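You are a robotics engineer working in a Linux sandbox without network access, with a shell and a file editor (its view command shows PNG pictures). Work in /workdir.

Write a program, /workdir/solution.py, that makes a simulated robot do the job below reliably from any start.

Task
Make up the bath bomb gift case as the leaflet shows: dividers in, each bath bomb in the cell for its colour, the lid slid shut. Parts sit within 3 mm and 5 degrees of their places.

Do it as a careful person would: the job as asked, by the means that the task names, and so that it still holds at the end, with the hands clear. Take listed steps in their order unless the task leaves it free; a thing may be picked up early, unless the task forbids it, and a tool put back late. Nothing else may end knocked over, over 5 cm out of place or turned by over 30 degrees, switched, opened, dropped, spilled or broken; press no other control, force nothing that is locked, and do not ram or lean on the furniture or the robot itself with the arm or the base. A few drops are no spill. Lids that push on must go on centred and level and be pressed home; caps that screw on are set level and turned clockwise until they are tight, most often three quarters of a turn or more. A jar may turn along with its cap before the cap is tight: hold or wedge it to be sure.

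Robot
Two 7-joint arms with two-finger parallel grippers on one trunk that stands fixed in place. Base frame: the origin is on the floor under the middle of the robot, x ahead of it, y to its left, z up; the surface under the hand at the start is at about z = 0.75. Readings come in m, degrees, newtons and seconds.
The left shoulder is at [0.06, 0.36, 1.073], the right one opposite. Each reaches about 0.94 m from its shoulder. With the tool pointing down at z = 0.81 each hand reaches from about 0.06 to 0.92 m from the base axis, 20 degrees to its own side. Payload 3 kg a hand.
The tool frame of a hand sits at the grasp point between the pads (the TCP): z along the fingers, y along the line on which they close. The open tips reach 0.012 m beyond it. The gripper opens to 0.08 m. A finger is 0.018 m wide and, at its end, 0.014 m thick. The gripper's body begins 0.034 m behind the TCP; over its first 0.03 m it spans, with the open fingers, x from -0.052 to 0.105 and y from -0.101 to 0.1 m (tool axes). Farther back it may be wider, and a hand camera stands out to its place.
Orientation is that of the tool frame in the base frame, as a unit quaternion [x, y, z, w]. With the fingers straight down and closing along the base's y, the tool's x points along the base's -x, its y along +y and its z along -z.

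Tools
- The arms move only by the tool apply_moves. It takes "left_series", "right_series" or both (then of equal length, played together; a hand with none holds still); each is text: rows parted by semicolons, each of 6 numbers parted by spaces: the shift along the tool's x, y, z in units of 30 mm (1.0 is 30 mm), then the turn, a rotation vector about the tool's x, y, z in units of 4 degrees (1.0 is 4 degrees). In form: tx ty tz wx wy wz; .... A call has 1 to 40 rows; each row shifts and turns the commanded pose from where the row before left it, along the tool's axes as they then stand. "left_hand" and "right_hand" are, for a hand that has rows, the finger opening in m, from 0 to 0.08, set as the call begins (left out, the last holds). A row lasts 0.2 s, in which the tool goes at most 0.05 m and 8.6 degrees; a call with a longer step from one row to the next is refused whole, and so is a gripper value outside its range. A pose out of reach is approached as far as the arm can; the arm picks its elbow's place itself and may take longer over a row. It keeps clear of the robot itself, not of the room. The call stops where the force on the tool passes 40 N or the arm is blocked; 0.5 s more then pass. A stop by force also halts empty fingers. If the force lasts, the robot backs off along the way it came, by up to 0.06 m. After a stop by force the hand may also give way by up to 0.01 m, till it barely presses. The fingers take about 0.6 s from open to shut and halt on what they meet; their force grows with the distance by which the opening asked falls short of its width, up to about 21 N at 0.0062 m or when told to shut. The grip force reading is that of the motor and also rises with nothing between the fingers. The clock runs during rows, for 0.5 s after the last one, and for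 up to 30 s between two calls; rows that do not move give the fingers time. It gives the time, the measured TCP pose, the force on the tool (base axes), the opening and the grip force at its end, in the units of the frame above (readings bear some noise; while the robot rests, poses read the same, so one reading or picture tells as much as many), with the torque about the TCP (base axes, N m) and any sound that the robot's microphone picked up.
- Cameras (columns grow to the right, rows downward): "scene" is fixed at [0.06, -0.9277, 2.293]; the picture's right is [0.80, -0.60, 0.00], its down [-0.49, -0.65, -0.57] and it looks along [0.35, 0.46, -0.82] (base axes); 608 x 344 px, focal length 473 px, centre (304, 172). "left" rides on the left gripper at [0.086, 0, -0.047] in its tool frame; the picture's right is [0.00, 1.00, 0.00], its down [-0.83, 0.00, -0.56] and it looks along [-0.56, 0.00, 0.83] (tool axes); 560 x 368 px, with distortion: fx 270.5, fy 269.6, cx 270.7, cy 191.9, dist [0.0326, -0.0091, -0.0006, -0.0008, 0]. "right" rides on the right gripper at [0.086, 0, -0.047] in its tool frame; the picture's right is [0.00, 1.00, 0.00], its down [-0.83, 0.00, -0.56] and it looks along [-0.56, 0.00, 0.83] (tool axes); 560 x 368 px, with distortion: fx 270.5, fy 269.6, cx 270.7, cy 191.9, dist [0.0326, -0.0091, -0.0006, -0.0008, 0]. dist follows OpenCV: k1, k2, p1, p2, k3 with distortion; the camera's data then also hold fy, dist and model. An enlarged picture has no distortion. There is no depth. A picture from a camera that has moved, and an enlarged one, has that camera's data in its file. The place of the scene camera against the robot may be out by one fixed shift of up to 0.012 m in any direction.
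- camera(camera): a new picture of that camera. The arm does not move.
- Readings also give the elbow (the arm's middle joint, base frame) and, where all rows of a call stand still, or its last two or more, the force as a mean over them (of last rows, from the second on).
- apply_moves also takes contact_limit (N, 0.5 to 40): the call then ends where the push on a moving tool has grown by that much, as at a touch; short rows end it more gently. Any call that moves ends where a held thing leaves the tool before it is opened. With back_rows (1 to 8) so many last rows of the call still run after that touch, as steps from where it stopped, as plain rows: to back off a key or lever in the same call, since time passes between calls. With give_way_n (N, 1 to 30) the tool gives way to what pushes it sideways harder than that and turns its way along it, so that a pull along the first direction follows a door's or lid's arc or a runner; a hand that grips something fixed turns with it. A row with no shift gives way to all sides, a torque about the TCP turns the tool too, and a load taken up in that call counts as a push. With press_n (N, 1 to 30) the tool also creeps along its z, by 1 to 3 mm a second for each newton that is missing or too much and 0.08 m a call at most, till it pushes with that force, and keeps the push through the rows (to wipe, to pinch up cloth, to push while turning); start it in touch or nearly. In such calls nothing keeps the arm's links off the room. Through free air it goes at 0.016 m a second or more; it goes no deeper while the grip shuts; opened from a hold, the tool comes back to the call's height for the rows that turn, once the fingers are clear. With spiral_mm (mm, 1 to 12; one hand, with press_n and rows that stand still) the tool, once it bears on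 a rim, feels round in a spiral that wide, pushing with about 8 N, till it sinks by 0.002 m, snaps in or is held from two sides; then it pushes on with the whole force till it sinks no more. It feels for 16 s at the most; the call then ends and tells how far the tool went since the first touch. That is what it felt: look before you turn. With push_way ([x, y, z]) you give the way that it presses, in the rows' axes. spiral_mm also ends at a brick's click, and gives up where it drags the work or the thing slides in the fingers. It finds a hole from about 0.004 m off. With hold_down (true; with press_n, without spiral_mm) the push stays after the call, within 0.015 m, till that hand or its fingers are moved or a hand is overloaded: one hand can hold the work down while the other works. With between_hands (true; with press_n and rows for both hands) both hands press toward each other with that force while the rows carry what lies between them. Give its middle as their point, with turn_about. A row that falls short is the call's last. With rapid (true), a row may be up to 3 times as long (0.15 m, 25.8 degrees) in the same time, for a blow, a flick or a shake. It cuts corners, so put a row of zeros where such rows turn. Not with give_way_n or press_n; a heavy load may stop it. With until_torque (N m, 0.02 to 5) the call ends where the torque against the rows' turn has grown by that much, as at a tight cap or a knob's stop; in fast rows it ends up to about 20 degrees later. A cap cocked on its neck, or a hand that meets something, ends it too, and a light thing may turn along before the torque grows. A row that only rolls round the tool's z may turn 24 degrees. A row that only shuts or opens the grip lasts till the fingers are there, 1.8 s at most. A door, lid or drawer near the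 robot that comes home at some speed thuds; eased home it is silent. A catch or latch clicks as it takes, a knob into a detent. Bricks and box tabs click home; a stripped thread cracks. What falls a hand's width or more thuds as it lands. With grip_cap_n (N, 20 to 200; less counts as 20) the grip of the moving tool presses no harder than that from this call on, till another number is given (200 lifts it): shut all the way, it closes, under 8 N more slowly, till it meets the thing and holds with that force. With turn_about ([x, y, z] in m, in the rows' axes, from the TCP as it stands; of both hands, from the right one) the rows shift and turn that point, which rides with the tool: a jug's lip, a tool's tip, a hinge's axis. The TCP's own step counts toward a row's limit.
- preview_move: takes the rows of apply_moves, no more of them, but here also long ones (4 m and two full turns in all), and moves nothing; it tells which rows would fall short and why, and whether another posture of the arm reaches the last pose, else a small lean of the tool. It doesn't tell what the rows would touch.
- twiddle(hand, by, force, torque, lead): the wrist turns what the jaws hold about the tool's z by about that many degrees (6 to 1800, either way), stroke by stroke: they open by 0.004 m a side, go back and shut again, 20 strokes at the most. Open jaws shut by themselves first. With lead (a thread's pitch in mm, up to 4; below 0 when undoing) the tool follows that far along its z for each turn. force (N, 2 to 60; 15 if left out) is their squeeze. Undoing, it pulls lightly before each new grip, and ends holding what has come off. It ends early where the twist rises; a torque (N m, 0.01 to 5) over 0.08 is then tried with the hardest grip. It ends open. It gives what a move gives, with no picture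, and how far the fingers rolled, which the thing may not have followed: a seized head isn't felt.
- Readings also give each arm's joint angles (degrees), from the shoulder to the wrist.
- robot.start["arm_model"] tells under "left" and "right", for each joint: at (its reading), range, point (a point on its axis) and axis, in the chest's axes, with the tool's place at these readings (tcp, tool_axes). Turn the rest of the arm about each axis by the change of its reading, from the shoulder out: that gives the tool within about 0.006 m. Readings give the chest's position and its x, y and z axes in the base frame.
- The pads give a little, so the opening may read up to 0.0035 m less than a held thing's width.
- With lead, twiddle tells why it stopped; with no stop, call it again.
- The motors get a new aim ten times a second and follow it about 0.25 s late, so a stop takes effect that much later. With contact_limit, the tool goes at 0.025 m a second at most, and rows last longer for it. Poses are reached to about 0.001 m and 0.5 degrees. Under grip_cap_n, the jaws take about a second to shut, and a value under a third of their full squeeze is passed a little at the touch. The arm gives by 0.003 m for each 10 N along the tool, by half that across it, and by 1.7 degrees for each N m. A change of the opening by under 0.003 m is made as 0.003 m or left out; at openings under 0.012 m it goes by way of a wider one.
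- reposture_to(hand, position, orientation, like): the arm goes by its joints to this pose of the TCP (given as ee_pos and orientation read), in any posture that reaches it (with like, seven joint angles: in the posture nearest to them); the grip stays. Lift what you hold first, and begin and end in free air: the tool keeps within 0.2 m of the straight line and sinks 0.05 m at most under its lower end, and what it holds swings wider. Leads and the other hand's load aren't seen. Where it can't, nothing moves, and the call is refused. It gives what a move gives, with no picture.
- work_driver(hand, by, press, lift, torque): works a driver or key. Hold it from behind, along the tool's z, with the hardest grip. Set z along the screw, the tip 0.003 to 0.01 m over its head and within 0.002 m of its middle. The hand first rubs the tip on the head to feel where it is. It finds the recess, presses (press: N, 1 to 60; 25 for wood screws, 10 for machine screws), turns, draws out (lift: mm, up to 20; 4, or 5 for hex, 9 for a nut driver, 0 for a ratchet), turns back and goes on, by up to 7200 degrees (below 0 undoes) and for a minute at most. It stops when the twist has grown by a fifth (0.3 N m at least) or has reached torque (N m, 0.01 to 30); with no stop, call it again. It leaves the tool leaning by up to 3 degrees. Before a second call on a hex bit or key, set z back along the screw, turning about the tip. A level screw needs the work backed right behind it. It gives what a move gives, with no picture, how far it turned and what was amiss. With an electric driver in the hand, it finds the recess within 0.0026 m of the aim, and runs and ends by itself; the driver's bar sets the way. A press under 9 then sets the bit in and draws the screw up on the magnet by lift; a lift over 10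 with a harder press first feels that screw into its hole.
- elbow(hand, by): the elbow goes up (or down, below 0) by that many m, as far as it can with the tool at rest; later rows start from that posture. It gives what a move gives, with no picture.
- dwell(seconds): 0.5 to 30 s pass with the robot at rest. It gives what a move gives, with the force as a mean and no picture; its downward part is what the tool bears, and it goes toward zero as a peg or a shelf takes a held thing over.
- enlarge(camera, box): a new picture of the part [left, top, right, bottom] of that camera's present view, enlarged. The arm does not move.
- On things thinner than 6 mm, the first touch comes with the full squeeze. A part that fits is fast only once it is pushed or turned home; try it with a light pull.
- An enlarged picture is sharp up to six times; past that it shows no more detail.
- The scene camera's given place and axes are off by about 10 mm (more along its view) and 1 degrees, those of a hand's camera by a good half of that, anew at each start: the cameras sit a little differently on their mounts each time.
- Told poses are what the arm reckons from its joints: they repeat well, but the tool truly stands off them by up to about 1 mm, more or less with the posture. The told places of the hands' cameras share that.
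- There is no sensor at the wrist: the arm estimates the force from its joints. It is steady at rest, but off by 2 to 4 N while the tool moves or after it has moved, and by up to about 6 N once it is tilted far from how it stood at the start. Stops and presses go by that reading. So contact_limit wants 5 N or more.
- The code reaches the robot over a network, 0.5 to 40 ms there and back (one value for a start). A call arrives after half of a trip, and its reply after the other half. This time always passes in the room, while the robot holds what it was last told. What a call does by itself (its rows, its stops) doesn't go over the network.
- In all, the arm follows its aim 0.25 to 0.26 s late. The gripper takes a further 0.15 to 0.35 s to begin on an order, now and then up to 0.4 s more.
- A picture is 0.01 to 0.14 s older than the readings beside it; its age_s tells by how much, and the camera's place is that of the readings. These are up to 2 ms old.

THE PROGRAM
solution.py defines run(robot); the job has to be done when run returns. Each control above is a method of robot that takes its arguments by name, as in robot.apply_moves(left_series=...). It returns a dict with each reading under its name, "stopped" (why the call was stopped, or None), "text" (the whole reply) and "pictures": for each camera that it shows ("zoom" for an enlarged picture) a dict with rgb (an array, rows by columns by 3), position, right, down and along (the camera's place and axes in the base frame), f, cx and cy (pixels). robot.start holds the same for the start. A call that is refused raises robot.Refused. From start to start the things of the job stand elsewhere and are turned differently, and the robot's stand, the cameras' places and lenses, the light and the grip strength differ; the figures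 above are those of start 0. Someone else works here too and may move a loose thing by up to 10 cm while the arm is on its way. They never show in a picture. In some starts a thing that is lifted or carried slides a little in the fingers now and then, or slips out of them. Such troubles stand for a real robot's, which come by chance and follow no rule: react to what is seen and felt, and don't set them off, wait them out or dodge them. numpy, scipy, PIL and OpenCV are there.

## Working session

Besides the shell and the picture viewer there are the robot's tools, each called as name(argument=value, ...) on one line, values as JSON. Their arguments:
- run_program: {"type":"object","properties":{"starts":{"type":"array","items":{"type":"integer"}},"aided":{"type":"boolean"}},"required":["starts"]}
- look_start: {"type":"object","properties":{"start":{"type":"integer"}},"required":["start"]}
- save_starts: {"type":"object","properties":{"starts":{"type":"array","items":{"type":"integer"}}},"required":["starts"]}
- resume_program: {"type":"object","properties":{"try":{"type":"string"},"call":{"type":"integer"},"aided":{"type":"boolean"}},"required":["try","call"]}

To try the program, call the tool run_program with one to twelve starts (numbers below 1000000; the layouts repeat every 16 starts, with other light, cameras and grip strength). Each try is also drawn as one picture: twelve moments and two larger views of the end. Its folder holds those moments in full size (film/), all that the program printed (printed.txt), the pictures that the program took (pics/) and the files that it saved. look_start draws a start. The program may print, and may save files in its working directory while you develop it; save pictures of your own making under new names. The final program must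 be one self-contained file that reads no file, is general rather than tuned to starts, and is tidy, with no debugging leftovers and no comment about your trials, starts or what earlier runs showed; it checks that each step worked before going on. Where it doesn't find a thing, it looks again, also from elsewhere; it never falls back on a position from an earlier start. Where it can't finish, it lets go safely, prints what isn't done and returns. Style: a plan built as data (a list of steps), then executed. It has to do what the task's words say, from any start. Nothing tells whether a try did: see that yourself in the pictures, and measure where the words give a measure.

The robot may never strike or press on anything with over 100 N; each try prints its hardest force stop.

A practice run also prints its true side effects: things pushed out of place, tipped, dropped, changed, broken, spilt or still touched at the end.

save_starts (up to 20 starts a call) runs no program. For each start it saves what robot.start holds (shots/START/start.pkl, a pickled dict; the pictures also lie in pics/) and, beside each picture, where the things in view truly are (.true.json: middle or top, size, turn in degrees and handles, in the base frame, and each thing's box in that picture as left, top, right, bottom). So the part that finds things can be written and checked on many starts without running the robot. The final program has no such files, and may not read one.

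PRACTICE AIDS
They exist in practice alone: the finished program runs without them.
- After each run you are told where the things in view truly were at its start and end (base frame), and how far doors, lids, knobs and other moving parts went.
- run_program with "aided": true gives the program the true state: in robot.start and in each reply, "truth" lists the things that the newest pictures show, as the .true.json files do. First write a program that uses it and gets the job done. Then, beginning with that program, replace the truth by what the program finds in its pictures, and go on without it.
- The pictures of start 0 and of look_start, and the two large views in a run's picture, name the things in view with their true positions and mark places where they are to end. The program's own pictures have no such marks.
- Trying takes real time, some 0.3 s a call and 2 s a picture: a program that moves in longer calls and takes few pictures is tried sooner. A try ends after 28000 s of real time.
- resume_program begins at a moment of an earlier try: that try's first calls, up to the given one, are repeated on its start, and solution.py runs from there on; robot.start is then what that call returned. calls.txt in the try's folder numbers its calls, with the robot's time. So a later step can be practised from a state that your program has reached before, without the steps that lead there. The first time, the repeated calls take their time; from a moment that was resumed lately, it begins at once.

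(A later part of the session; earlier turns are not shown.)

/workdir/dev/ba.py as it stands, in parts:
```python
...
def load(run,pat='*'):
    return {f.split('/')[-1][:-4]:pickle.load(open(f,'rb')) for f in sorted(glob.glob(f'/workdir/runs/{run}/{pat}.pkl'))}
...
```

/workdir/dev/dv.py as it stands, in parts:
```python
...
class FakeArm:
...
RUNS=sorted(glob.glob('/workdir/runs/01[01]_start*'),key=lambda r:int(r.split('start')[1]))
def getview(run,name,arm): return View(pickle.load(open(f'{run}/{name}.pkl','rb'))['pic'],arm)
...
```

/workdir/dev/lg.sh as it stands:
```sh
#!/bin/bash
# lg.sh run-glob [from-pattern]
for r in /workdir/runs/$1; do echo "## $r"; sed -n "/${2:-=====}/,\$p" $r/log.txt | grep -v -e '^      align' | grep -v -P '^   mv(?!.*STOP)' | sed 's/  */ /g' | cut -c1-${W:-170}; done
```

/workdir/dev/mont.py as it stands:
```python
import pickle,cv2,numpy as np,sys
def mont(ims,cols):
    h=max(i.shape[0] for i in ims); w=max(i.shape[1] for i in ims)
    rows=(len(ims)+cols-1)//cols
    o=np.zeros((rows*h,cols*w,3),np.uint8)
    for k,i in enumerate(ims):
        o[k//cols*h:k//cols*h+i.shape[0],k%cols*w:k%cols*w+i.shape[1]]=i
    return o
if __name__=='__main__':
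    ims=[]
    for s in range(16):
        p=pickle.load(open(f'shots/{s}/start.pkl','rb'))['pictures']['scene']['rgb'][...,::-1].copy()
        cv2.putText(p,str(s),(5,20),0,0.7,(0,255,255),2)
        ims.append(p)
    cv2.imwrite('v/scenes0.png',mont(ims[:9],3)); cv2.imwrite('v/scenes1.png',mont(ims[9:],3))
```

run_program(starts=[22], aided=true)

```text
start 22: the program ran to its end; ended at 432 s after 329 calls; force stops 0; side effects: none; picture: runs/019_start22/film.png
truly, at the start (base frame, m): wooden gift case middle [0.595, -0.041, 0.781], turned -91.0 degrees; long divider middle [0.676, 0.214, 0.77], turned -89.0 degrees; short divider middle [0.732, 0.215, 0.77], turned -89.0 degrees; long divider middle [0.648, 0.214, 0.77], turned -89.0 degrees; short divider middle [0.704, 0.215, 0.77], turned -89.0 degrees; pink bath bomb middle [0.492, -0.226, 0.78], turned -87.0 degrees; pink bath bomb middle [0.495, -0.292, 0.78], turned -87.0 degrees; yellow bath bomb middle [0.499, -0.358, 0.78], turned -87.0 degrees; blue bath bomb middle [0.558, -0.223, 0.78], turned -87.0 degrees; yellow bath bomb middle [0.574, -0.473, 0.772], turned 66.0 degrees; pink bath bomb middle [0.564, -0.355, 0.78], turned -87.0 degrees; blue bath bomb middle [0.624, -0.22, 0.78], turned -87.0 degrees; blue bath bomb middle [0.627, -0.286, 0.78], turned -87.0 degrees; yellow bath bomb middle [0.63, -0.352, 0.78], turned -87.0 degrees; sliding lid middle [0.532, 0.214, 0.782], turned -89.0 degrees; white kit tray middle [0.561, -0.289, 0.759], turned -87.0 degrees
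truly, at the end (base frame, m): wooden gift case middle [0.596, -0.042, 0.781], turned -91.0 degrees; long divider middle [0.568, -0.041, 0.771], turned -91.0 degrees; short divider middle [0.597, -0.011, 0.771], turned -1.0 degrees; long divider middle [0.624, -0.042, 0.771], turned -91.0 degrees; short divider middle [0.595, -0.073, 0.771], turned -1.0 degrees; pink bath bomb middle [0.652, -0.042, 0.777], turned -123.0 degrees; pink bath bomb middle [0.541, 0.023, 0.777], turned -53.0 degrees; yellow bath bomb middle [0.594, 0.022, 0.777], turned -88.0 degrees; blue bath bomb middle [0.597, -0.04, 0.777], turned -89.0 degrees; yellow bath bomb middle [0.54, -0.039, 0.777], turned 65.0 degrees; pink bath bomb middle [0.594, -0.103, 0.777], turned -89.0 degrees; blue bath bomb middle [0.655, 0.021, 0.777], turned -54.0 degrees; blue bath bomb middle [0.536, -0.1, 0.777], turned -124.0 degrees; yellow bath bomb middle [0.651, -0.105, 0.777], turned -89.0 degrees; sliding lid middle [0.597, -0.04, 0.813], turned -91.0 degrees; white kit tray middle [0.562, -0.281, 0.759], turned -87.0 degrees
not done: left short divider the divider slid in the fingers or met something
```

```bash
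cd /workdir && W=200 dev/lg.sh '019_*' 'left short' | grep -v -e see_case -e '^bombs' -e '^bomb '
```

```text
## /workdir/runs/019_start22
===== left short divider
divider [ 0.5 -2.5 0.3 -0. -0. 0.1] [700.65 216.32 786.27] yaw 1.76 sup 0.83 #032
 TRUTH in hand short divider [-13.0, -0.0, 12.0] 0
held [-0.3 -0.72 -6.54 -0. -0.23 -0.23] [700.78 216.21 902.8 ] yaw 1.85 sup 0.93 #033
 TRUTH in hand short divider [-13.0, 0.0, 17.0] 4
 mv l t=174.6 n=14 [700.3 228.7 786.3] yaw -88.1 F [-1.6, -0.6, 1.6] open 3.1 40.4 STOP stopped in row 14 (left hand): the force on the tool changed by as much as was asked; the 
STUCK the divider slid in the fingers or met something
===== left short divider
divider [ 1.1 -2.8 0.2 -0. -0. 0.3] [701.75 216.04 786.19] yaw 2.08 sup 0.83 #034
 TRUTH in hand short divider [-13.0, -1.0, 11.0] 1
held [ 0.08 -0.07 -6.88 0.03 -0.33 0.26] [701.98 216.85 902.2 ] yaw 2.17 sup 0.91 #035
in case [-0. 1.4] [596.55 -8.9 788.77] yaw 88.97 sup 0.85 #039
===== pink bomb, far middle
 TRUTH in hand pink bath bomb [1.0, 0.0, 7.0] 1
in hand [-0.2 0.6 5.8] [1.1 0.9 5.7] [650.48 -40.08 857.22] yaw -0.00 sup 0.99 #043
in cell [0.1 1.2 0. ] [652.06 -40.05 777.72] yaw -0.00 sup 0.80 #045
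===== pink bomb, near left
in hand [ 0.1 -0.6 6.5] [-0.1 0.6 6.6] [539.47 24.43 855.79] yaw -0.00 sup 0.99 #048
in cell [1. 1. 0.] [541.32 24.69 777.55] yaw -0.00 sup 0.86 #050
===== pink bomb, middle right
in hand [-0.1 0.6 6.2] [-0.3 1.3 6.8] [ 594.88 -101.65 855.57] yaw -0.00 sup 0.98 #053
in cell [0.4 1.5 0. ] [ 594.29 -101.1 777.69] yaw -0.00 sup 0.89 #055
===== blue bomb, centre
 TRUTH in hand blue bath bomb [-0.0, 0.0, 7.0] 2
in hand [-0.5 -0.2 6.3] [-0.4 0.8 6.5] [596.11 -38.35 855.95] yaw -0.00 sup 0.99 #058
in cell [1.5 2. 0. ] [596.73 -38.06 777.72] yaw -0.00 sup 0.79 #060
===== blue bomb, far left
 TRUTH in hand blue bath bomb [-1.0, -0.0, 7.0] 0
in hand [-0.2 -0.5 5.8] [-0.6 0.6 6.2] [653.76 22.89 856.73] yaw -0.00 sup 0.99 #063
in cell [1.4 1.7 0. ] [654.66 22.9 777.65] yaw -0.00 sup 0.86 #065
===== blue bomb, near right
 TRUTH in hand blue bath bomb [1.0, 1.0, 6.0] 1
in hand [-0.3 -0.2 5.5] [1.2 1.3 5.8] [ 537.08 -100.68 856.64] yaw -0.00 sup 0.99 #068
in cell [-2.4 -0.2 0. ] [ 534.75 -101.62 777.81] yaw -0.00 sup 0.55 #070
===== yellow bomb, middle left
 TRUTH in hand yellow bath bomb [-1.0, 0.0, 8.0] 1
in hand [-0.4 0.1 6.4] [-0.6 1.5 6.5] [595.77 24.01 856.26] yaw -0.00 sup 0.96 #073
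in cell [-2.5 1.6 0. ] [594.35 24.08 777.65] yaw -0.00 sup 0.84 #075
===== yellow bomb, near middle
in hand [-0.4 -0.2 8.3] [-0.6 1.1 8.5] [536.86 -38.13 852.99] yaw -0.00 sup 0.99 #078
in cell [1.5 1.4 0. ] [540.26 -37.18 777.84] yaw -0.00 sup 0.84 #080
===== yellow bomb, far right
in hand [ 0.5 -0.5 6. ] [0. 0.9 5.3] [ 650.27 -100.96 858.05] yaw -0.00 sup 0.99 #083
in cell [0.6 0.7 0. ] [ 650.6 -103.34 777.95] yaw -0.00 sup 0.78 #085
===== slide the lid shut
lid [501.55 213.46 772.62] yaw 1.80 sup 0.90 #086
 TRUTH in hand sliding lid [0.0, -94.0, 9.0] 0
lid held [-1.84 1.59 -1.07 0.06 -0.01 0.2 ] [597.45 158.48 832.45] yaw -0.17 sup 0.85 #088
 in case frame [ -1.01 198.22 82.12 -0.08 0.18 0.78]
lid held [ 0.26 0.53 -0.92 -0.06 -0.1 0.07] [598.39 157.8 815.73] yaw -1.24 sup 0.81 #090
 in case frame [ -0.13 197.58 65.46 -0.02 -0.25 -0.29]
lid held [ 0.05 0.55 -0.23 -0.04 -0.33 -0.05] [598.46 158.02 802.71] yaw -0.84 sup 0.78 #092
 in case frame [ -0.06 197.79 52.39 -0.06 -0.24 0.11]
lid held [ 0.1 0.01 -0.02 0.35 -0.34 -0.09] [598.41 132.12 803.04] yaw -0.88 sup 0.82 #094
 in case frame [ 0.37 171.88 52.7 0.45 -0.25 0.07]
lid shut [ 1.08 1.07 52.69 -0.01 0. 0.02] [597.6 -39.91 803.62] yaw -1.23 sup 0.89 #096
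===== push the tray back
END wooden gift case [-0. -0. 31.] -91.0 0
END long divider [-28. 0.5 21. ] -91.0 0
END short divider [ 0.5 31. 21. ] -1.0 0
END long divider [28. 0.5 21. ] -91.0 0
END short divider [ -0.5 -31. 21. ] -1.0 0
END pink bath bomb [56. 1. 27.] -123.0 1
END pink bath bomb [-56.1 64. 27. ] -53.0 0
END yellow bath bomb [-3.1 64. 27. ] -88.0 0
END blue bath bomb [ 1. 2. 27.] -89.0 2
END yellow bath bomb [-56. 2. 27.] 65.0 1
END pink bath bomb [ -0.9 -61. 27. ] -89.0 0
END blue bath bomb [57.9 64. 27. ] -54.0 0
END blue bath bomb [-59. -59. 27.] -124.0 0
END yellow bath bomb [ 56.1 -62. 27. ] -89.0 1
END sliding lid [ 1. 2. 63.] -91.0 0
END white kit tray [ -29.8 -239.6 9. ] -87.0 0
end
```

View /workdir/runs/019_start22/film.png

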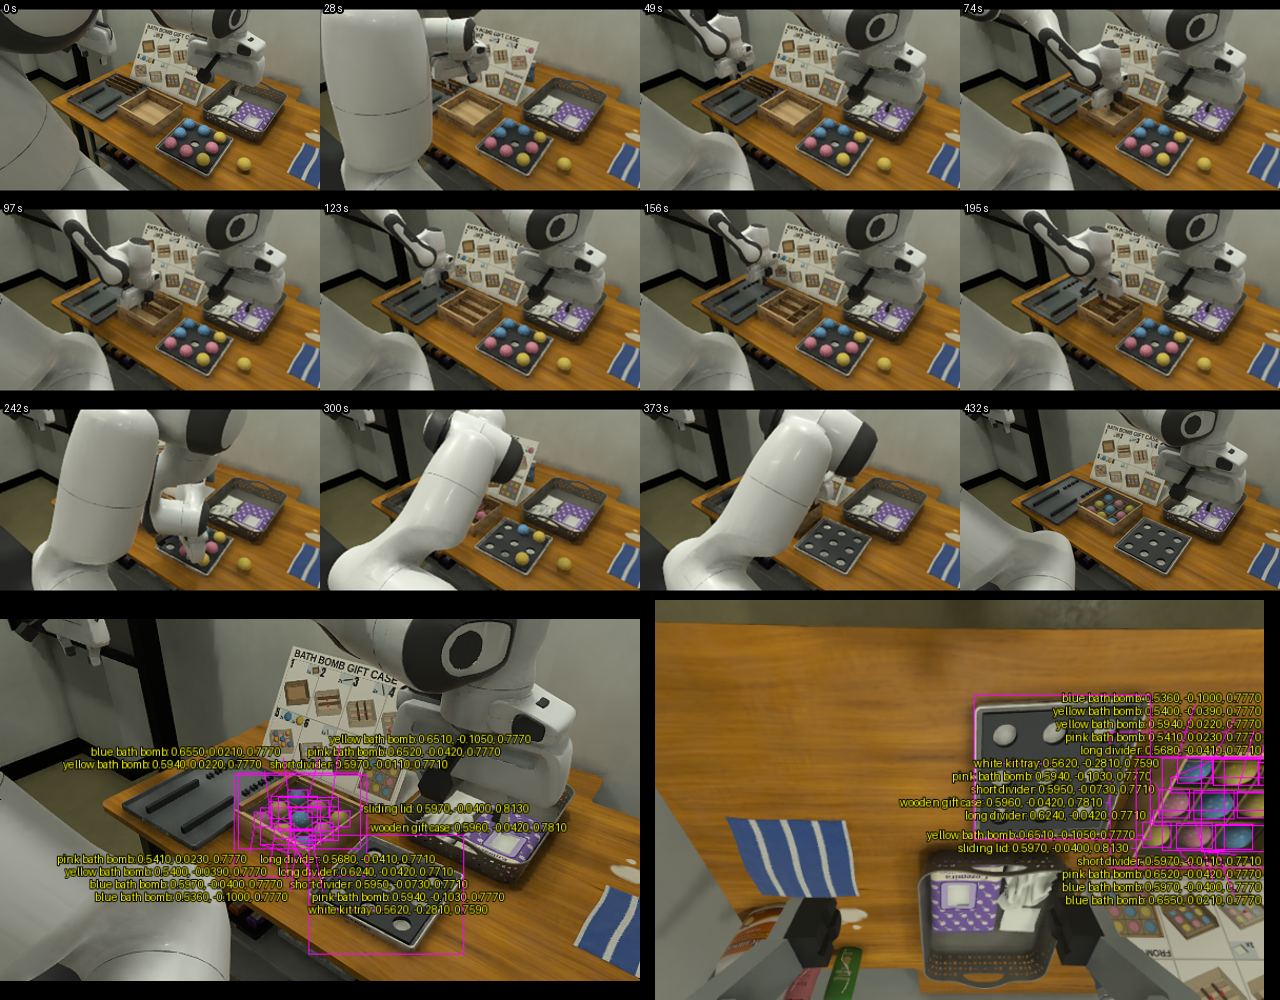

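```bash
cd /workdir && W=330 dev/lg.sh '019_*' 'pink bomb, far' | grep -e '^bomb' ; python3 - <<'E'
import json
for t in json.load(open('/workdir/shots/0/pics/000_scene.true.json'))[:20] if True else []:
    print({k:t[k] for k in t if k!='box'})
E
sed -n '/blue bomb, centre/,/in hand/p' runs/019_start22/log.txt | cut -c1-140; sed -n '/slide the lid/,$p' runs/019_start22/log.txt | grep '  mv l' | cut -c1-120
```

```text
bombs [('p', [494.0, -292.0, 788.0]), ('p', [491.0, -226.0, 784.0]), ('p', [563.0, -353.0, 784.0]), ('b', [557.0, -221.0, 781.0]), ('b', [625.0, -216.0, 778.0]), ('b', [628.0, -283.0, 779.0]), ('y', [631.0, -349.0, 781.0]), ('y', [497.0, -356.0, 789.0]), ('y', [574.0, -471.0, 774.0])] #040
bomb [ 491.78 -225.2 780.91] yaw -0.00 sup 0.99 #041
bomb [ 494.86 -290.96 780.68] yaw -0.00 sup 0.99 #046
bomb [ 563.97 -352.77 780.67] yaw -0.00 sup 0.99 #051
bomb [ 558.24 -220.59 780.77] yaw -0.00 sup 0.99 #056
bomb [ 624.91 -216.68 780.45] yaw -0.00 sup 0.99 #061
bomb [ 628.68 -280.99 780.5 ] yaw -0.00 sup 0.99 #066
bomb [ 498.25 -352.57 780.98] yaw -0.00 sup 1.00 #071
bomb [ 572.67 -471.88 773.35] yaw -0.00 sup 0.96 #076
bomb [ 630.24 -345.46 780.61] yaw -0.00 sup 0.99 #081
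===== blue bomb, centre
   mv r t=271.0 n=5 [ 557.6 -221.7  862. ] yaw -0.0 F [-0.2, 0.7, 0.7] open 57.7 0.0  
bomb [ 558.24 -220.59  780.77] yaw -0.00 sup 0.99  #056
   mv r t=272.2 n=3 [ 558.3 -220.4  821.1] yaw 0.5 F [-0.9, -1.4, 0.4] open 57.7 0.2  
   mv r t=274.4 n=8 [ 557.9 -220.2  787.3] yaw 0.5 F [0.2, 0.4, -0.4] open 57.7 0.1  
   mv r t=276.3 n=5 [ 557.8 -220.4  787.1] yaw 0.5 F [0.3, 0.2, -0.7] open 43.7 40.5  
   mv r t=279.2 n=12 [595.7 -39.2 862.4] yaw -1.1 F [-0.7, 0.2, -0.2] open 43.7 41.1  
      TRUTH in hand blue bath bomb [-0.0, 0.0, 7.0] 2
   mv l t=383.1 n=9 [469.1 211.  946.4] yaw -0.3 F [-0.4, -0.4, 1.0] open 79.6 0.0  
   mv l t=385.2 n=7 [497.7 309.1 816.2] yaw 2.1 F [1.0, 0.2, 0.9] open 28.1 0.1  
   mv l t=387.0 n=2 [498.5 307.8 790. ] yaw 2.1 F [1.7, -0.5, 1.3] open 28.1 0.0  
   mv l t=389.1 n=5 [498.4 307.9 790.2] yaw 1.7 F [1.6, 0.5, 2.2] open 12.7 41.3  
   mv l t=391.4 n=9 [498.3 307.4 850.1] yaw 1.6 F [1.6, 1.6, -1.6] open 12.7 41.4  
   mv l t=393.8 n=9 [600.1 251.  851.2] yaw -0.6 F [0.4, 0.7, -2.8] open 12.7 40.7  
   mv l t=399.7 n=4 [602.2 250.1 835.3] yaw -1.6 F [-0.4, -0.4, -0.9] open 12.7 41.1  
   mv l t=402.2 n=5 [601.9 249.7 835.7] yaw -1.5 F [0.8, 1.0, -0.5] open 12.7 41.2  
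   mv l t=403.8 n=5 [601.7 249.4 835.4] yaw -1.1 F [-0.3, 1.7, -2.5] open 12.7 41.3  
   mv l t=405.5 n=6 [601.6 249.8 822.5] yaw -1.1 F [-0.8, 0.4, -2.8] open 12.7 40.8  
   mv l t=408.2 n=2 [601.5 224.4 822.8] yaw -1.1 F [-1.1, 0.4, -2.9] open 12.7 41.2  
   mv l t=413.9 n=4 [600.5 152.7 823. ] yaw -1.7 F [-0.8, 0.1, -3.4] open 12.7 41.0  
   mv l t=422.1 n=4 [598.9  54.  822.3] yaw -1.1 F [0.1, 3.3, -4.0] open 12.7 41.0  
   mv l t=424.0 n=5 [598.6  53.3 822.5] yaw -1.1 F [1.1, 0.0, -2.1] open 23.7 0.0  
   mv l t=425.8 n=6 [598.7  53.9 872.5] yaw -1.1 F [0.2, 0.3, 0.2] open 23.7 0.1  
   mv l t=427.5 n=6 [561.6 -40.2 978.5] yaw -0.2 F [0.0, 0.0, 0.4] open 80.1 0.0  
   mv l t=431.7 n=16 [ 448.4  429.6 1079.6] yaw 0.3 F [-0.9, -1.3, 0.1] open 80.1 0.0  Traceback (most recent call last):
  File "<stdin>", line 2, in <module>
KeyError: slice(None, 20, None)
```

```bash
cd /workdir && python3 - <<'E'
import json
d=json.load(open('/workdir/shots/0/pics/000_scene.true.json'))
print(d.keys())
for k,v in d.items():
    if isinstance(v,list):
        seen=set()
        for t in v:
            if isinstance(t,dict) and t.get('name') not in seen:
                seen.add(t.get('name')); print({k:t[k] for k in t if k!='box'})
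    else: print(k,str(v)[:300])
E
cat dev/t8.py | head -40
```

```text
dict_keys(['time_s', 'things'])
time_s 0.0
{'name': 'wooden gift case', 'centre': [0.753, -0.115, 0.781], 'size': [0.206, 0.188, 0.063], 'yaw': -90.0, 'tilt': 0, 'foot_top_z': [0.75, 0.813]}
{'name': 'long divider', 'centre': [0.769, 0.165, 0.77], 'size': [0.189, 0.004, 0.032], 'yaw': -90.0, 'tilt': 0, 'foot_top_z': [0.754, 0.786]}
{'name': 'short divider', 'centre': [0.825, 0.165, 0.77], 'size': [0.171, 0.004, 0.032], 'yaw': -90.0, 'tilt': 0, 'foot_top_z': [0.754, 0.786]}
{'name': 'pink bath bomb', 'centre': [0.585, -0.283, 0.78], 'size': [0.045, 0.045, 0.045], 'yaw': -90.0, 'tilt': 0, 'foot_top_z': [0.757, 0.802]}
{'name': 'yellow bath bomb', 'centre': [0.584, -0.415, 0.78], 'size': [0.045, 0.045, 0.045], 'yaw': -90.0, 'tilt': 0, 'foot_top_z': [0.757, 0.802]}
{'name': 'blue bath bomb', 'centre': [0.651, -0.283, 0.78], 'size': [0.045, 0.045, 0.045], 'yaw': -90.0, 'tilt': 0, 'foot_top_z': [0.757, 0.803]}
{'name': 'sliding lid', 'centre': [0.625, 0.168, 0.782], 'size': [0.201, 0.178, 0.02], 'yaw': -90.0, 'tilt': 0, 'foot_top_z': [0.772, 0.792]}
{'name': 'white kit tray', 'centre': [0.65, -0.349, 0.759], 'size': [0.215, 0.215, 0.018], 'yaw': -90.0, 'tilt': 0, 'foot_top_z': [0.75, 0.768]}
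exec(open('/workdir/dev/dv.py').read())
NB=[];G={};F={}
def note_bomb(*a): NB.append(a)
nm=nf=0
for r in RUNS:
  for side,cal,names in (('R','rc0',('bsurvey','bombs')),('L','lc2',('survey',))):
    arm=FakeArm(); t=truth(r,'wooden')[0]
    arm.balance=balance(getview(r,cal,arm),tpose(t,750))
    for name in names:
        v=getview(r,name,arm); NB.clear(); B=bombs_in(v)
        T=[(c,np.array(t['centre'])*1e3) for c in COLOURS for t in truth(r,c)]
        for b in NB:
            if not v.shows(np.array([b[1]]),20)[0]: continue
            (G if any(c==b[0] and norm(p-b[1])<20 for c,p in T) else F).setdefault(b[0],[]).append(list(b[2:])+[b[3]+b[4]-b[5]])
        miss=[(c,p) for c,p in T if v.shows(np.array([p]),20)[0] and not any(c==k and norm(p-q)<20 for k,q in B)]
        false=[(k,q.round()) for k,q in B if not any(c==k and norm(p-q)<20 for c,p in T)]
        if miss or false: print(r[-2:],side,name,'miss',miss,'false',false)
for c in COLOURS:
    for n,D in (('good',G),('false',F)):
        if c in D: print(c,n,len(D[c])); print(np.percentile(np.array(D[c]),[0,5,95,100],axis=0))
```

```bash
cd /workdir/dev && ls ../runs/010_start16 | tr '\n' ' '; python3 - <<'E'
from dv import *
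ims=[]
for r in RUNS:
    v=getview(r,'rc0',FakeArm()); im=v.rgb[::-1,::-1,::-1]
    ims.append(im)
print(len(ims),ims[0].shape)
cv2.imwrite('/workdir/v/a.png',np.vstack([np.hstack([cv2.resize(i[:230],(420,172)) for i in ims[k:k+4]]) for k in range(0,16,4)]))
E
```

```text
bombs.pkl bombs.png bsurvey.pkl bsurvey.png calls.txt div.pkl div.png film film.png lc0.pkl lc0.png lc1.pkl lc1.png lc2.pkl lc2.png lc3.pkl lc3.png lid.pkl lid.png pics printed.txt rc0.pkl rc0.png rc1.pkl rc1.png solution.py survey.pkl survey.png tray.pkl tray.png truth.pkl 16 (369, 560, 3)
```

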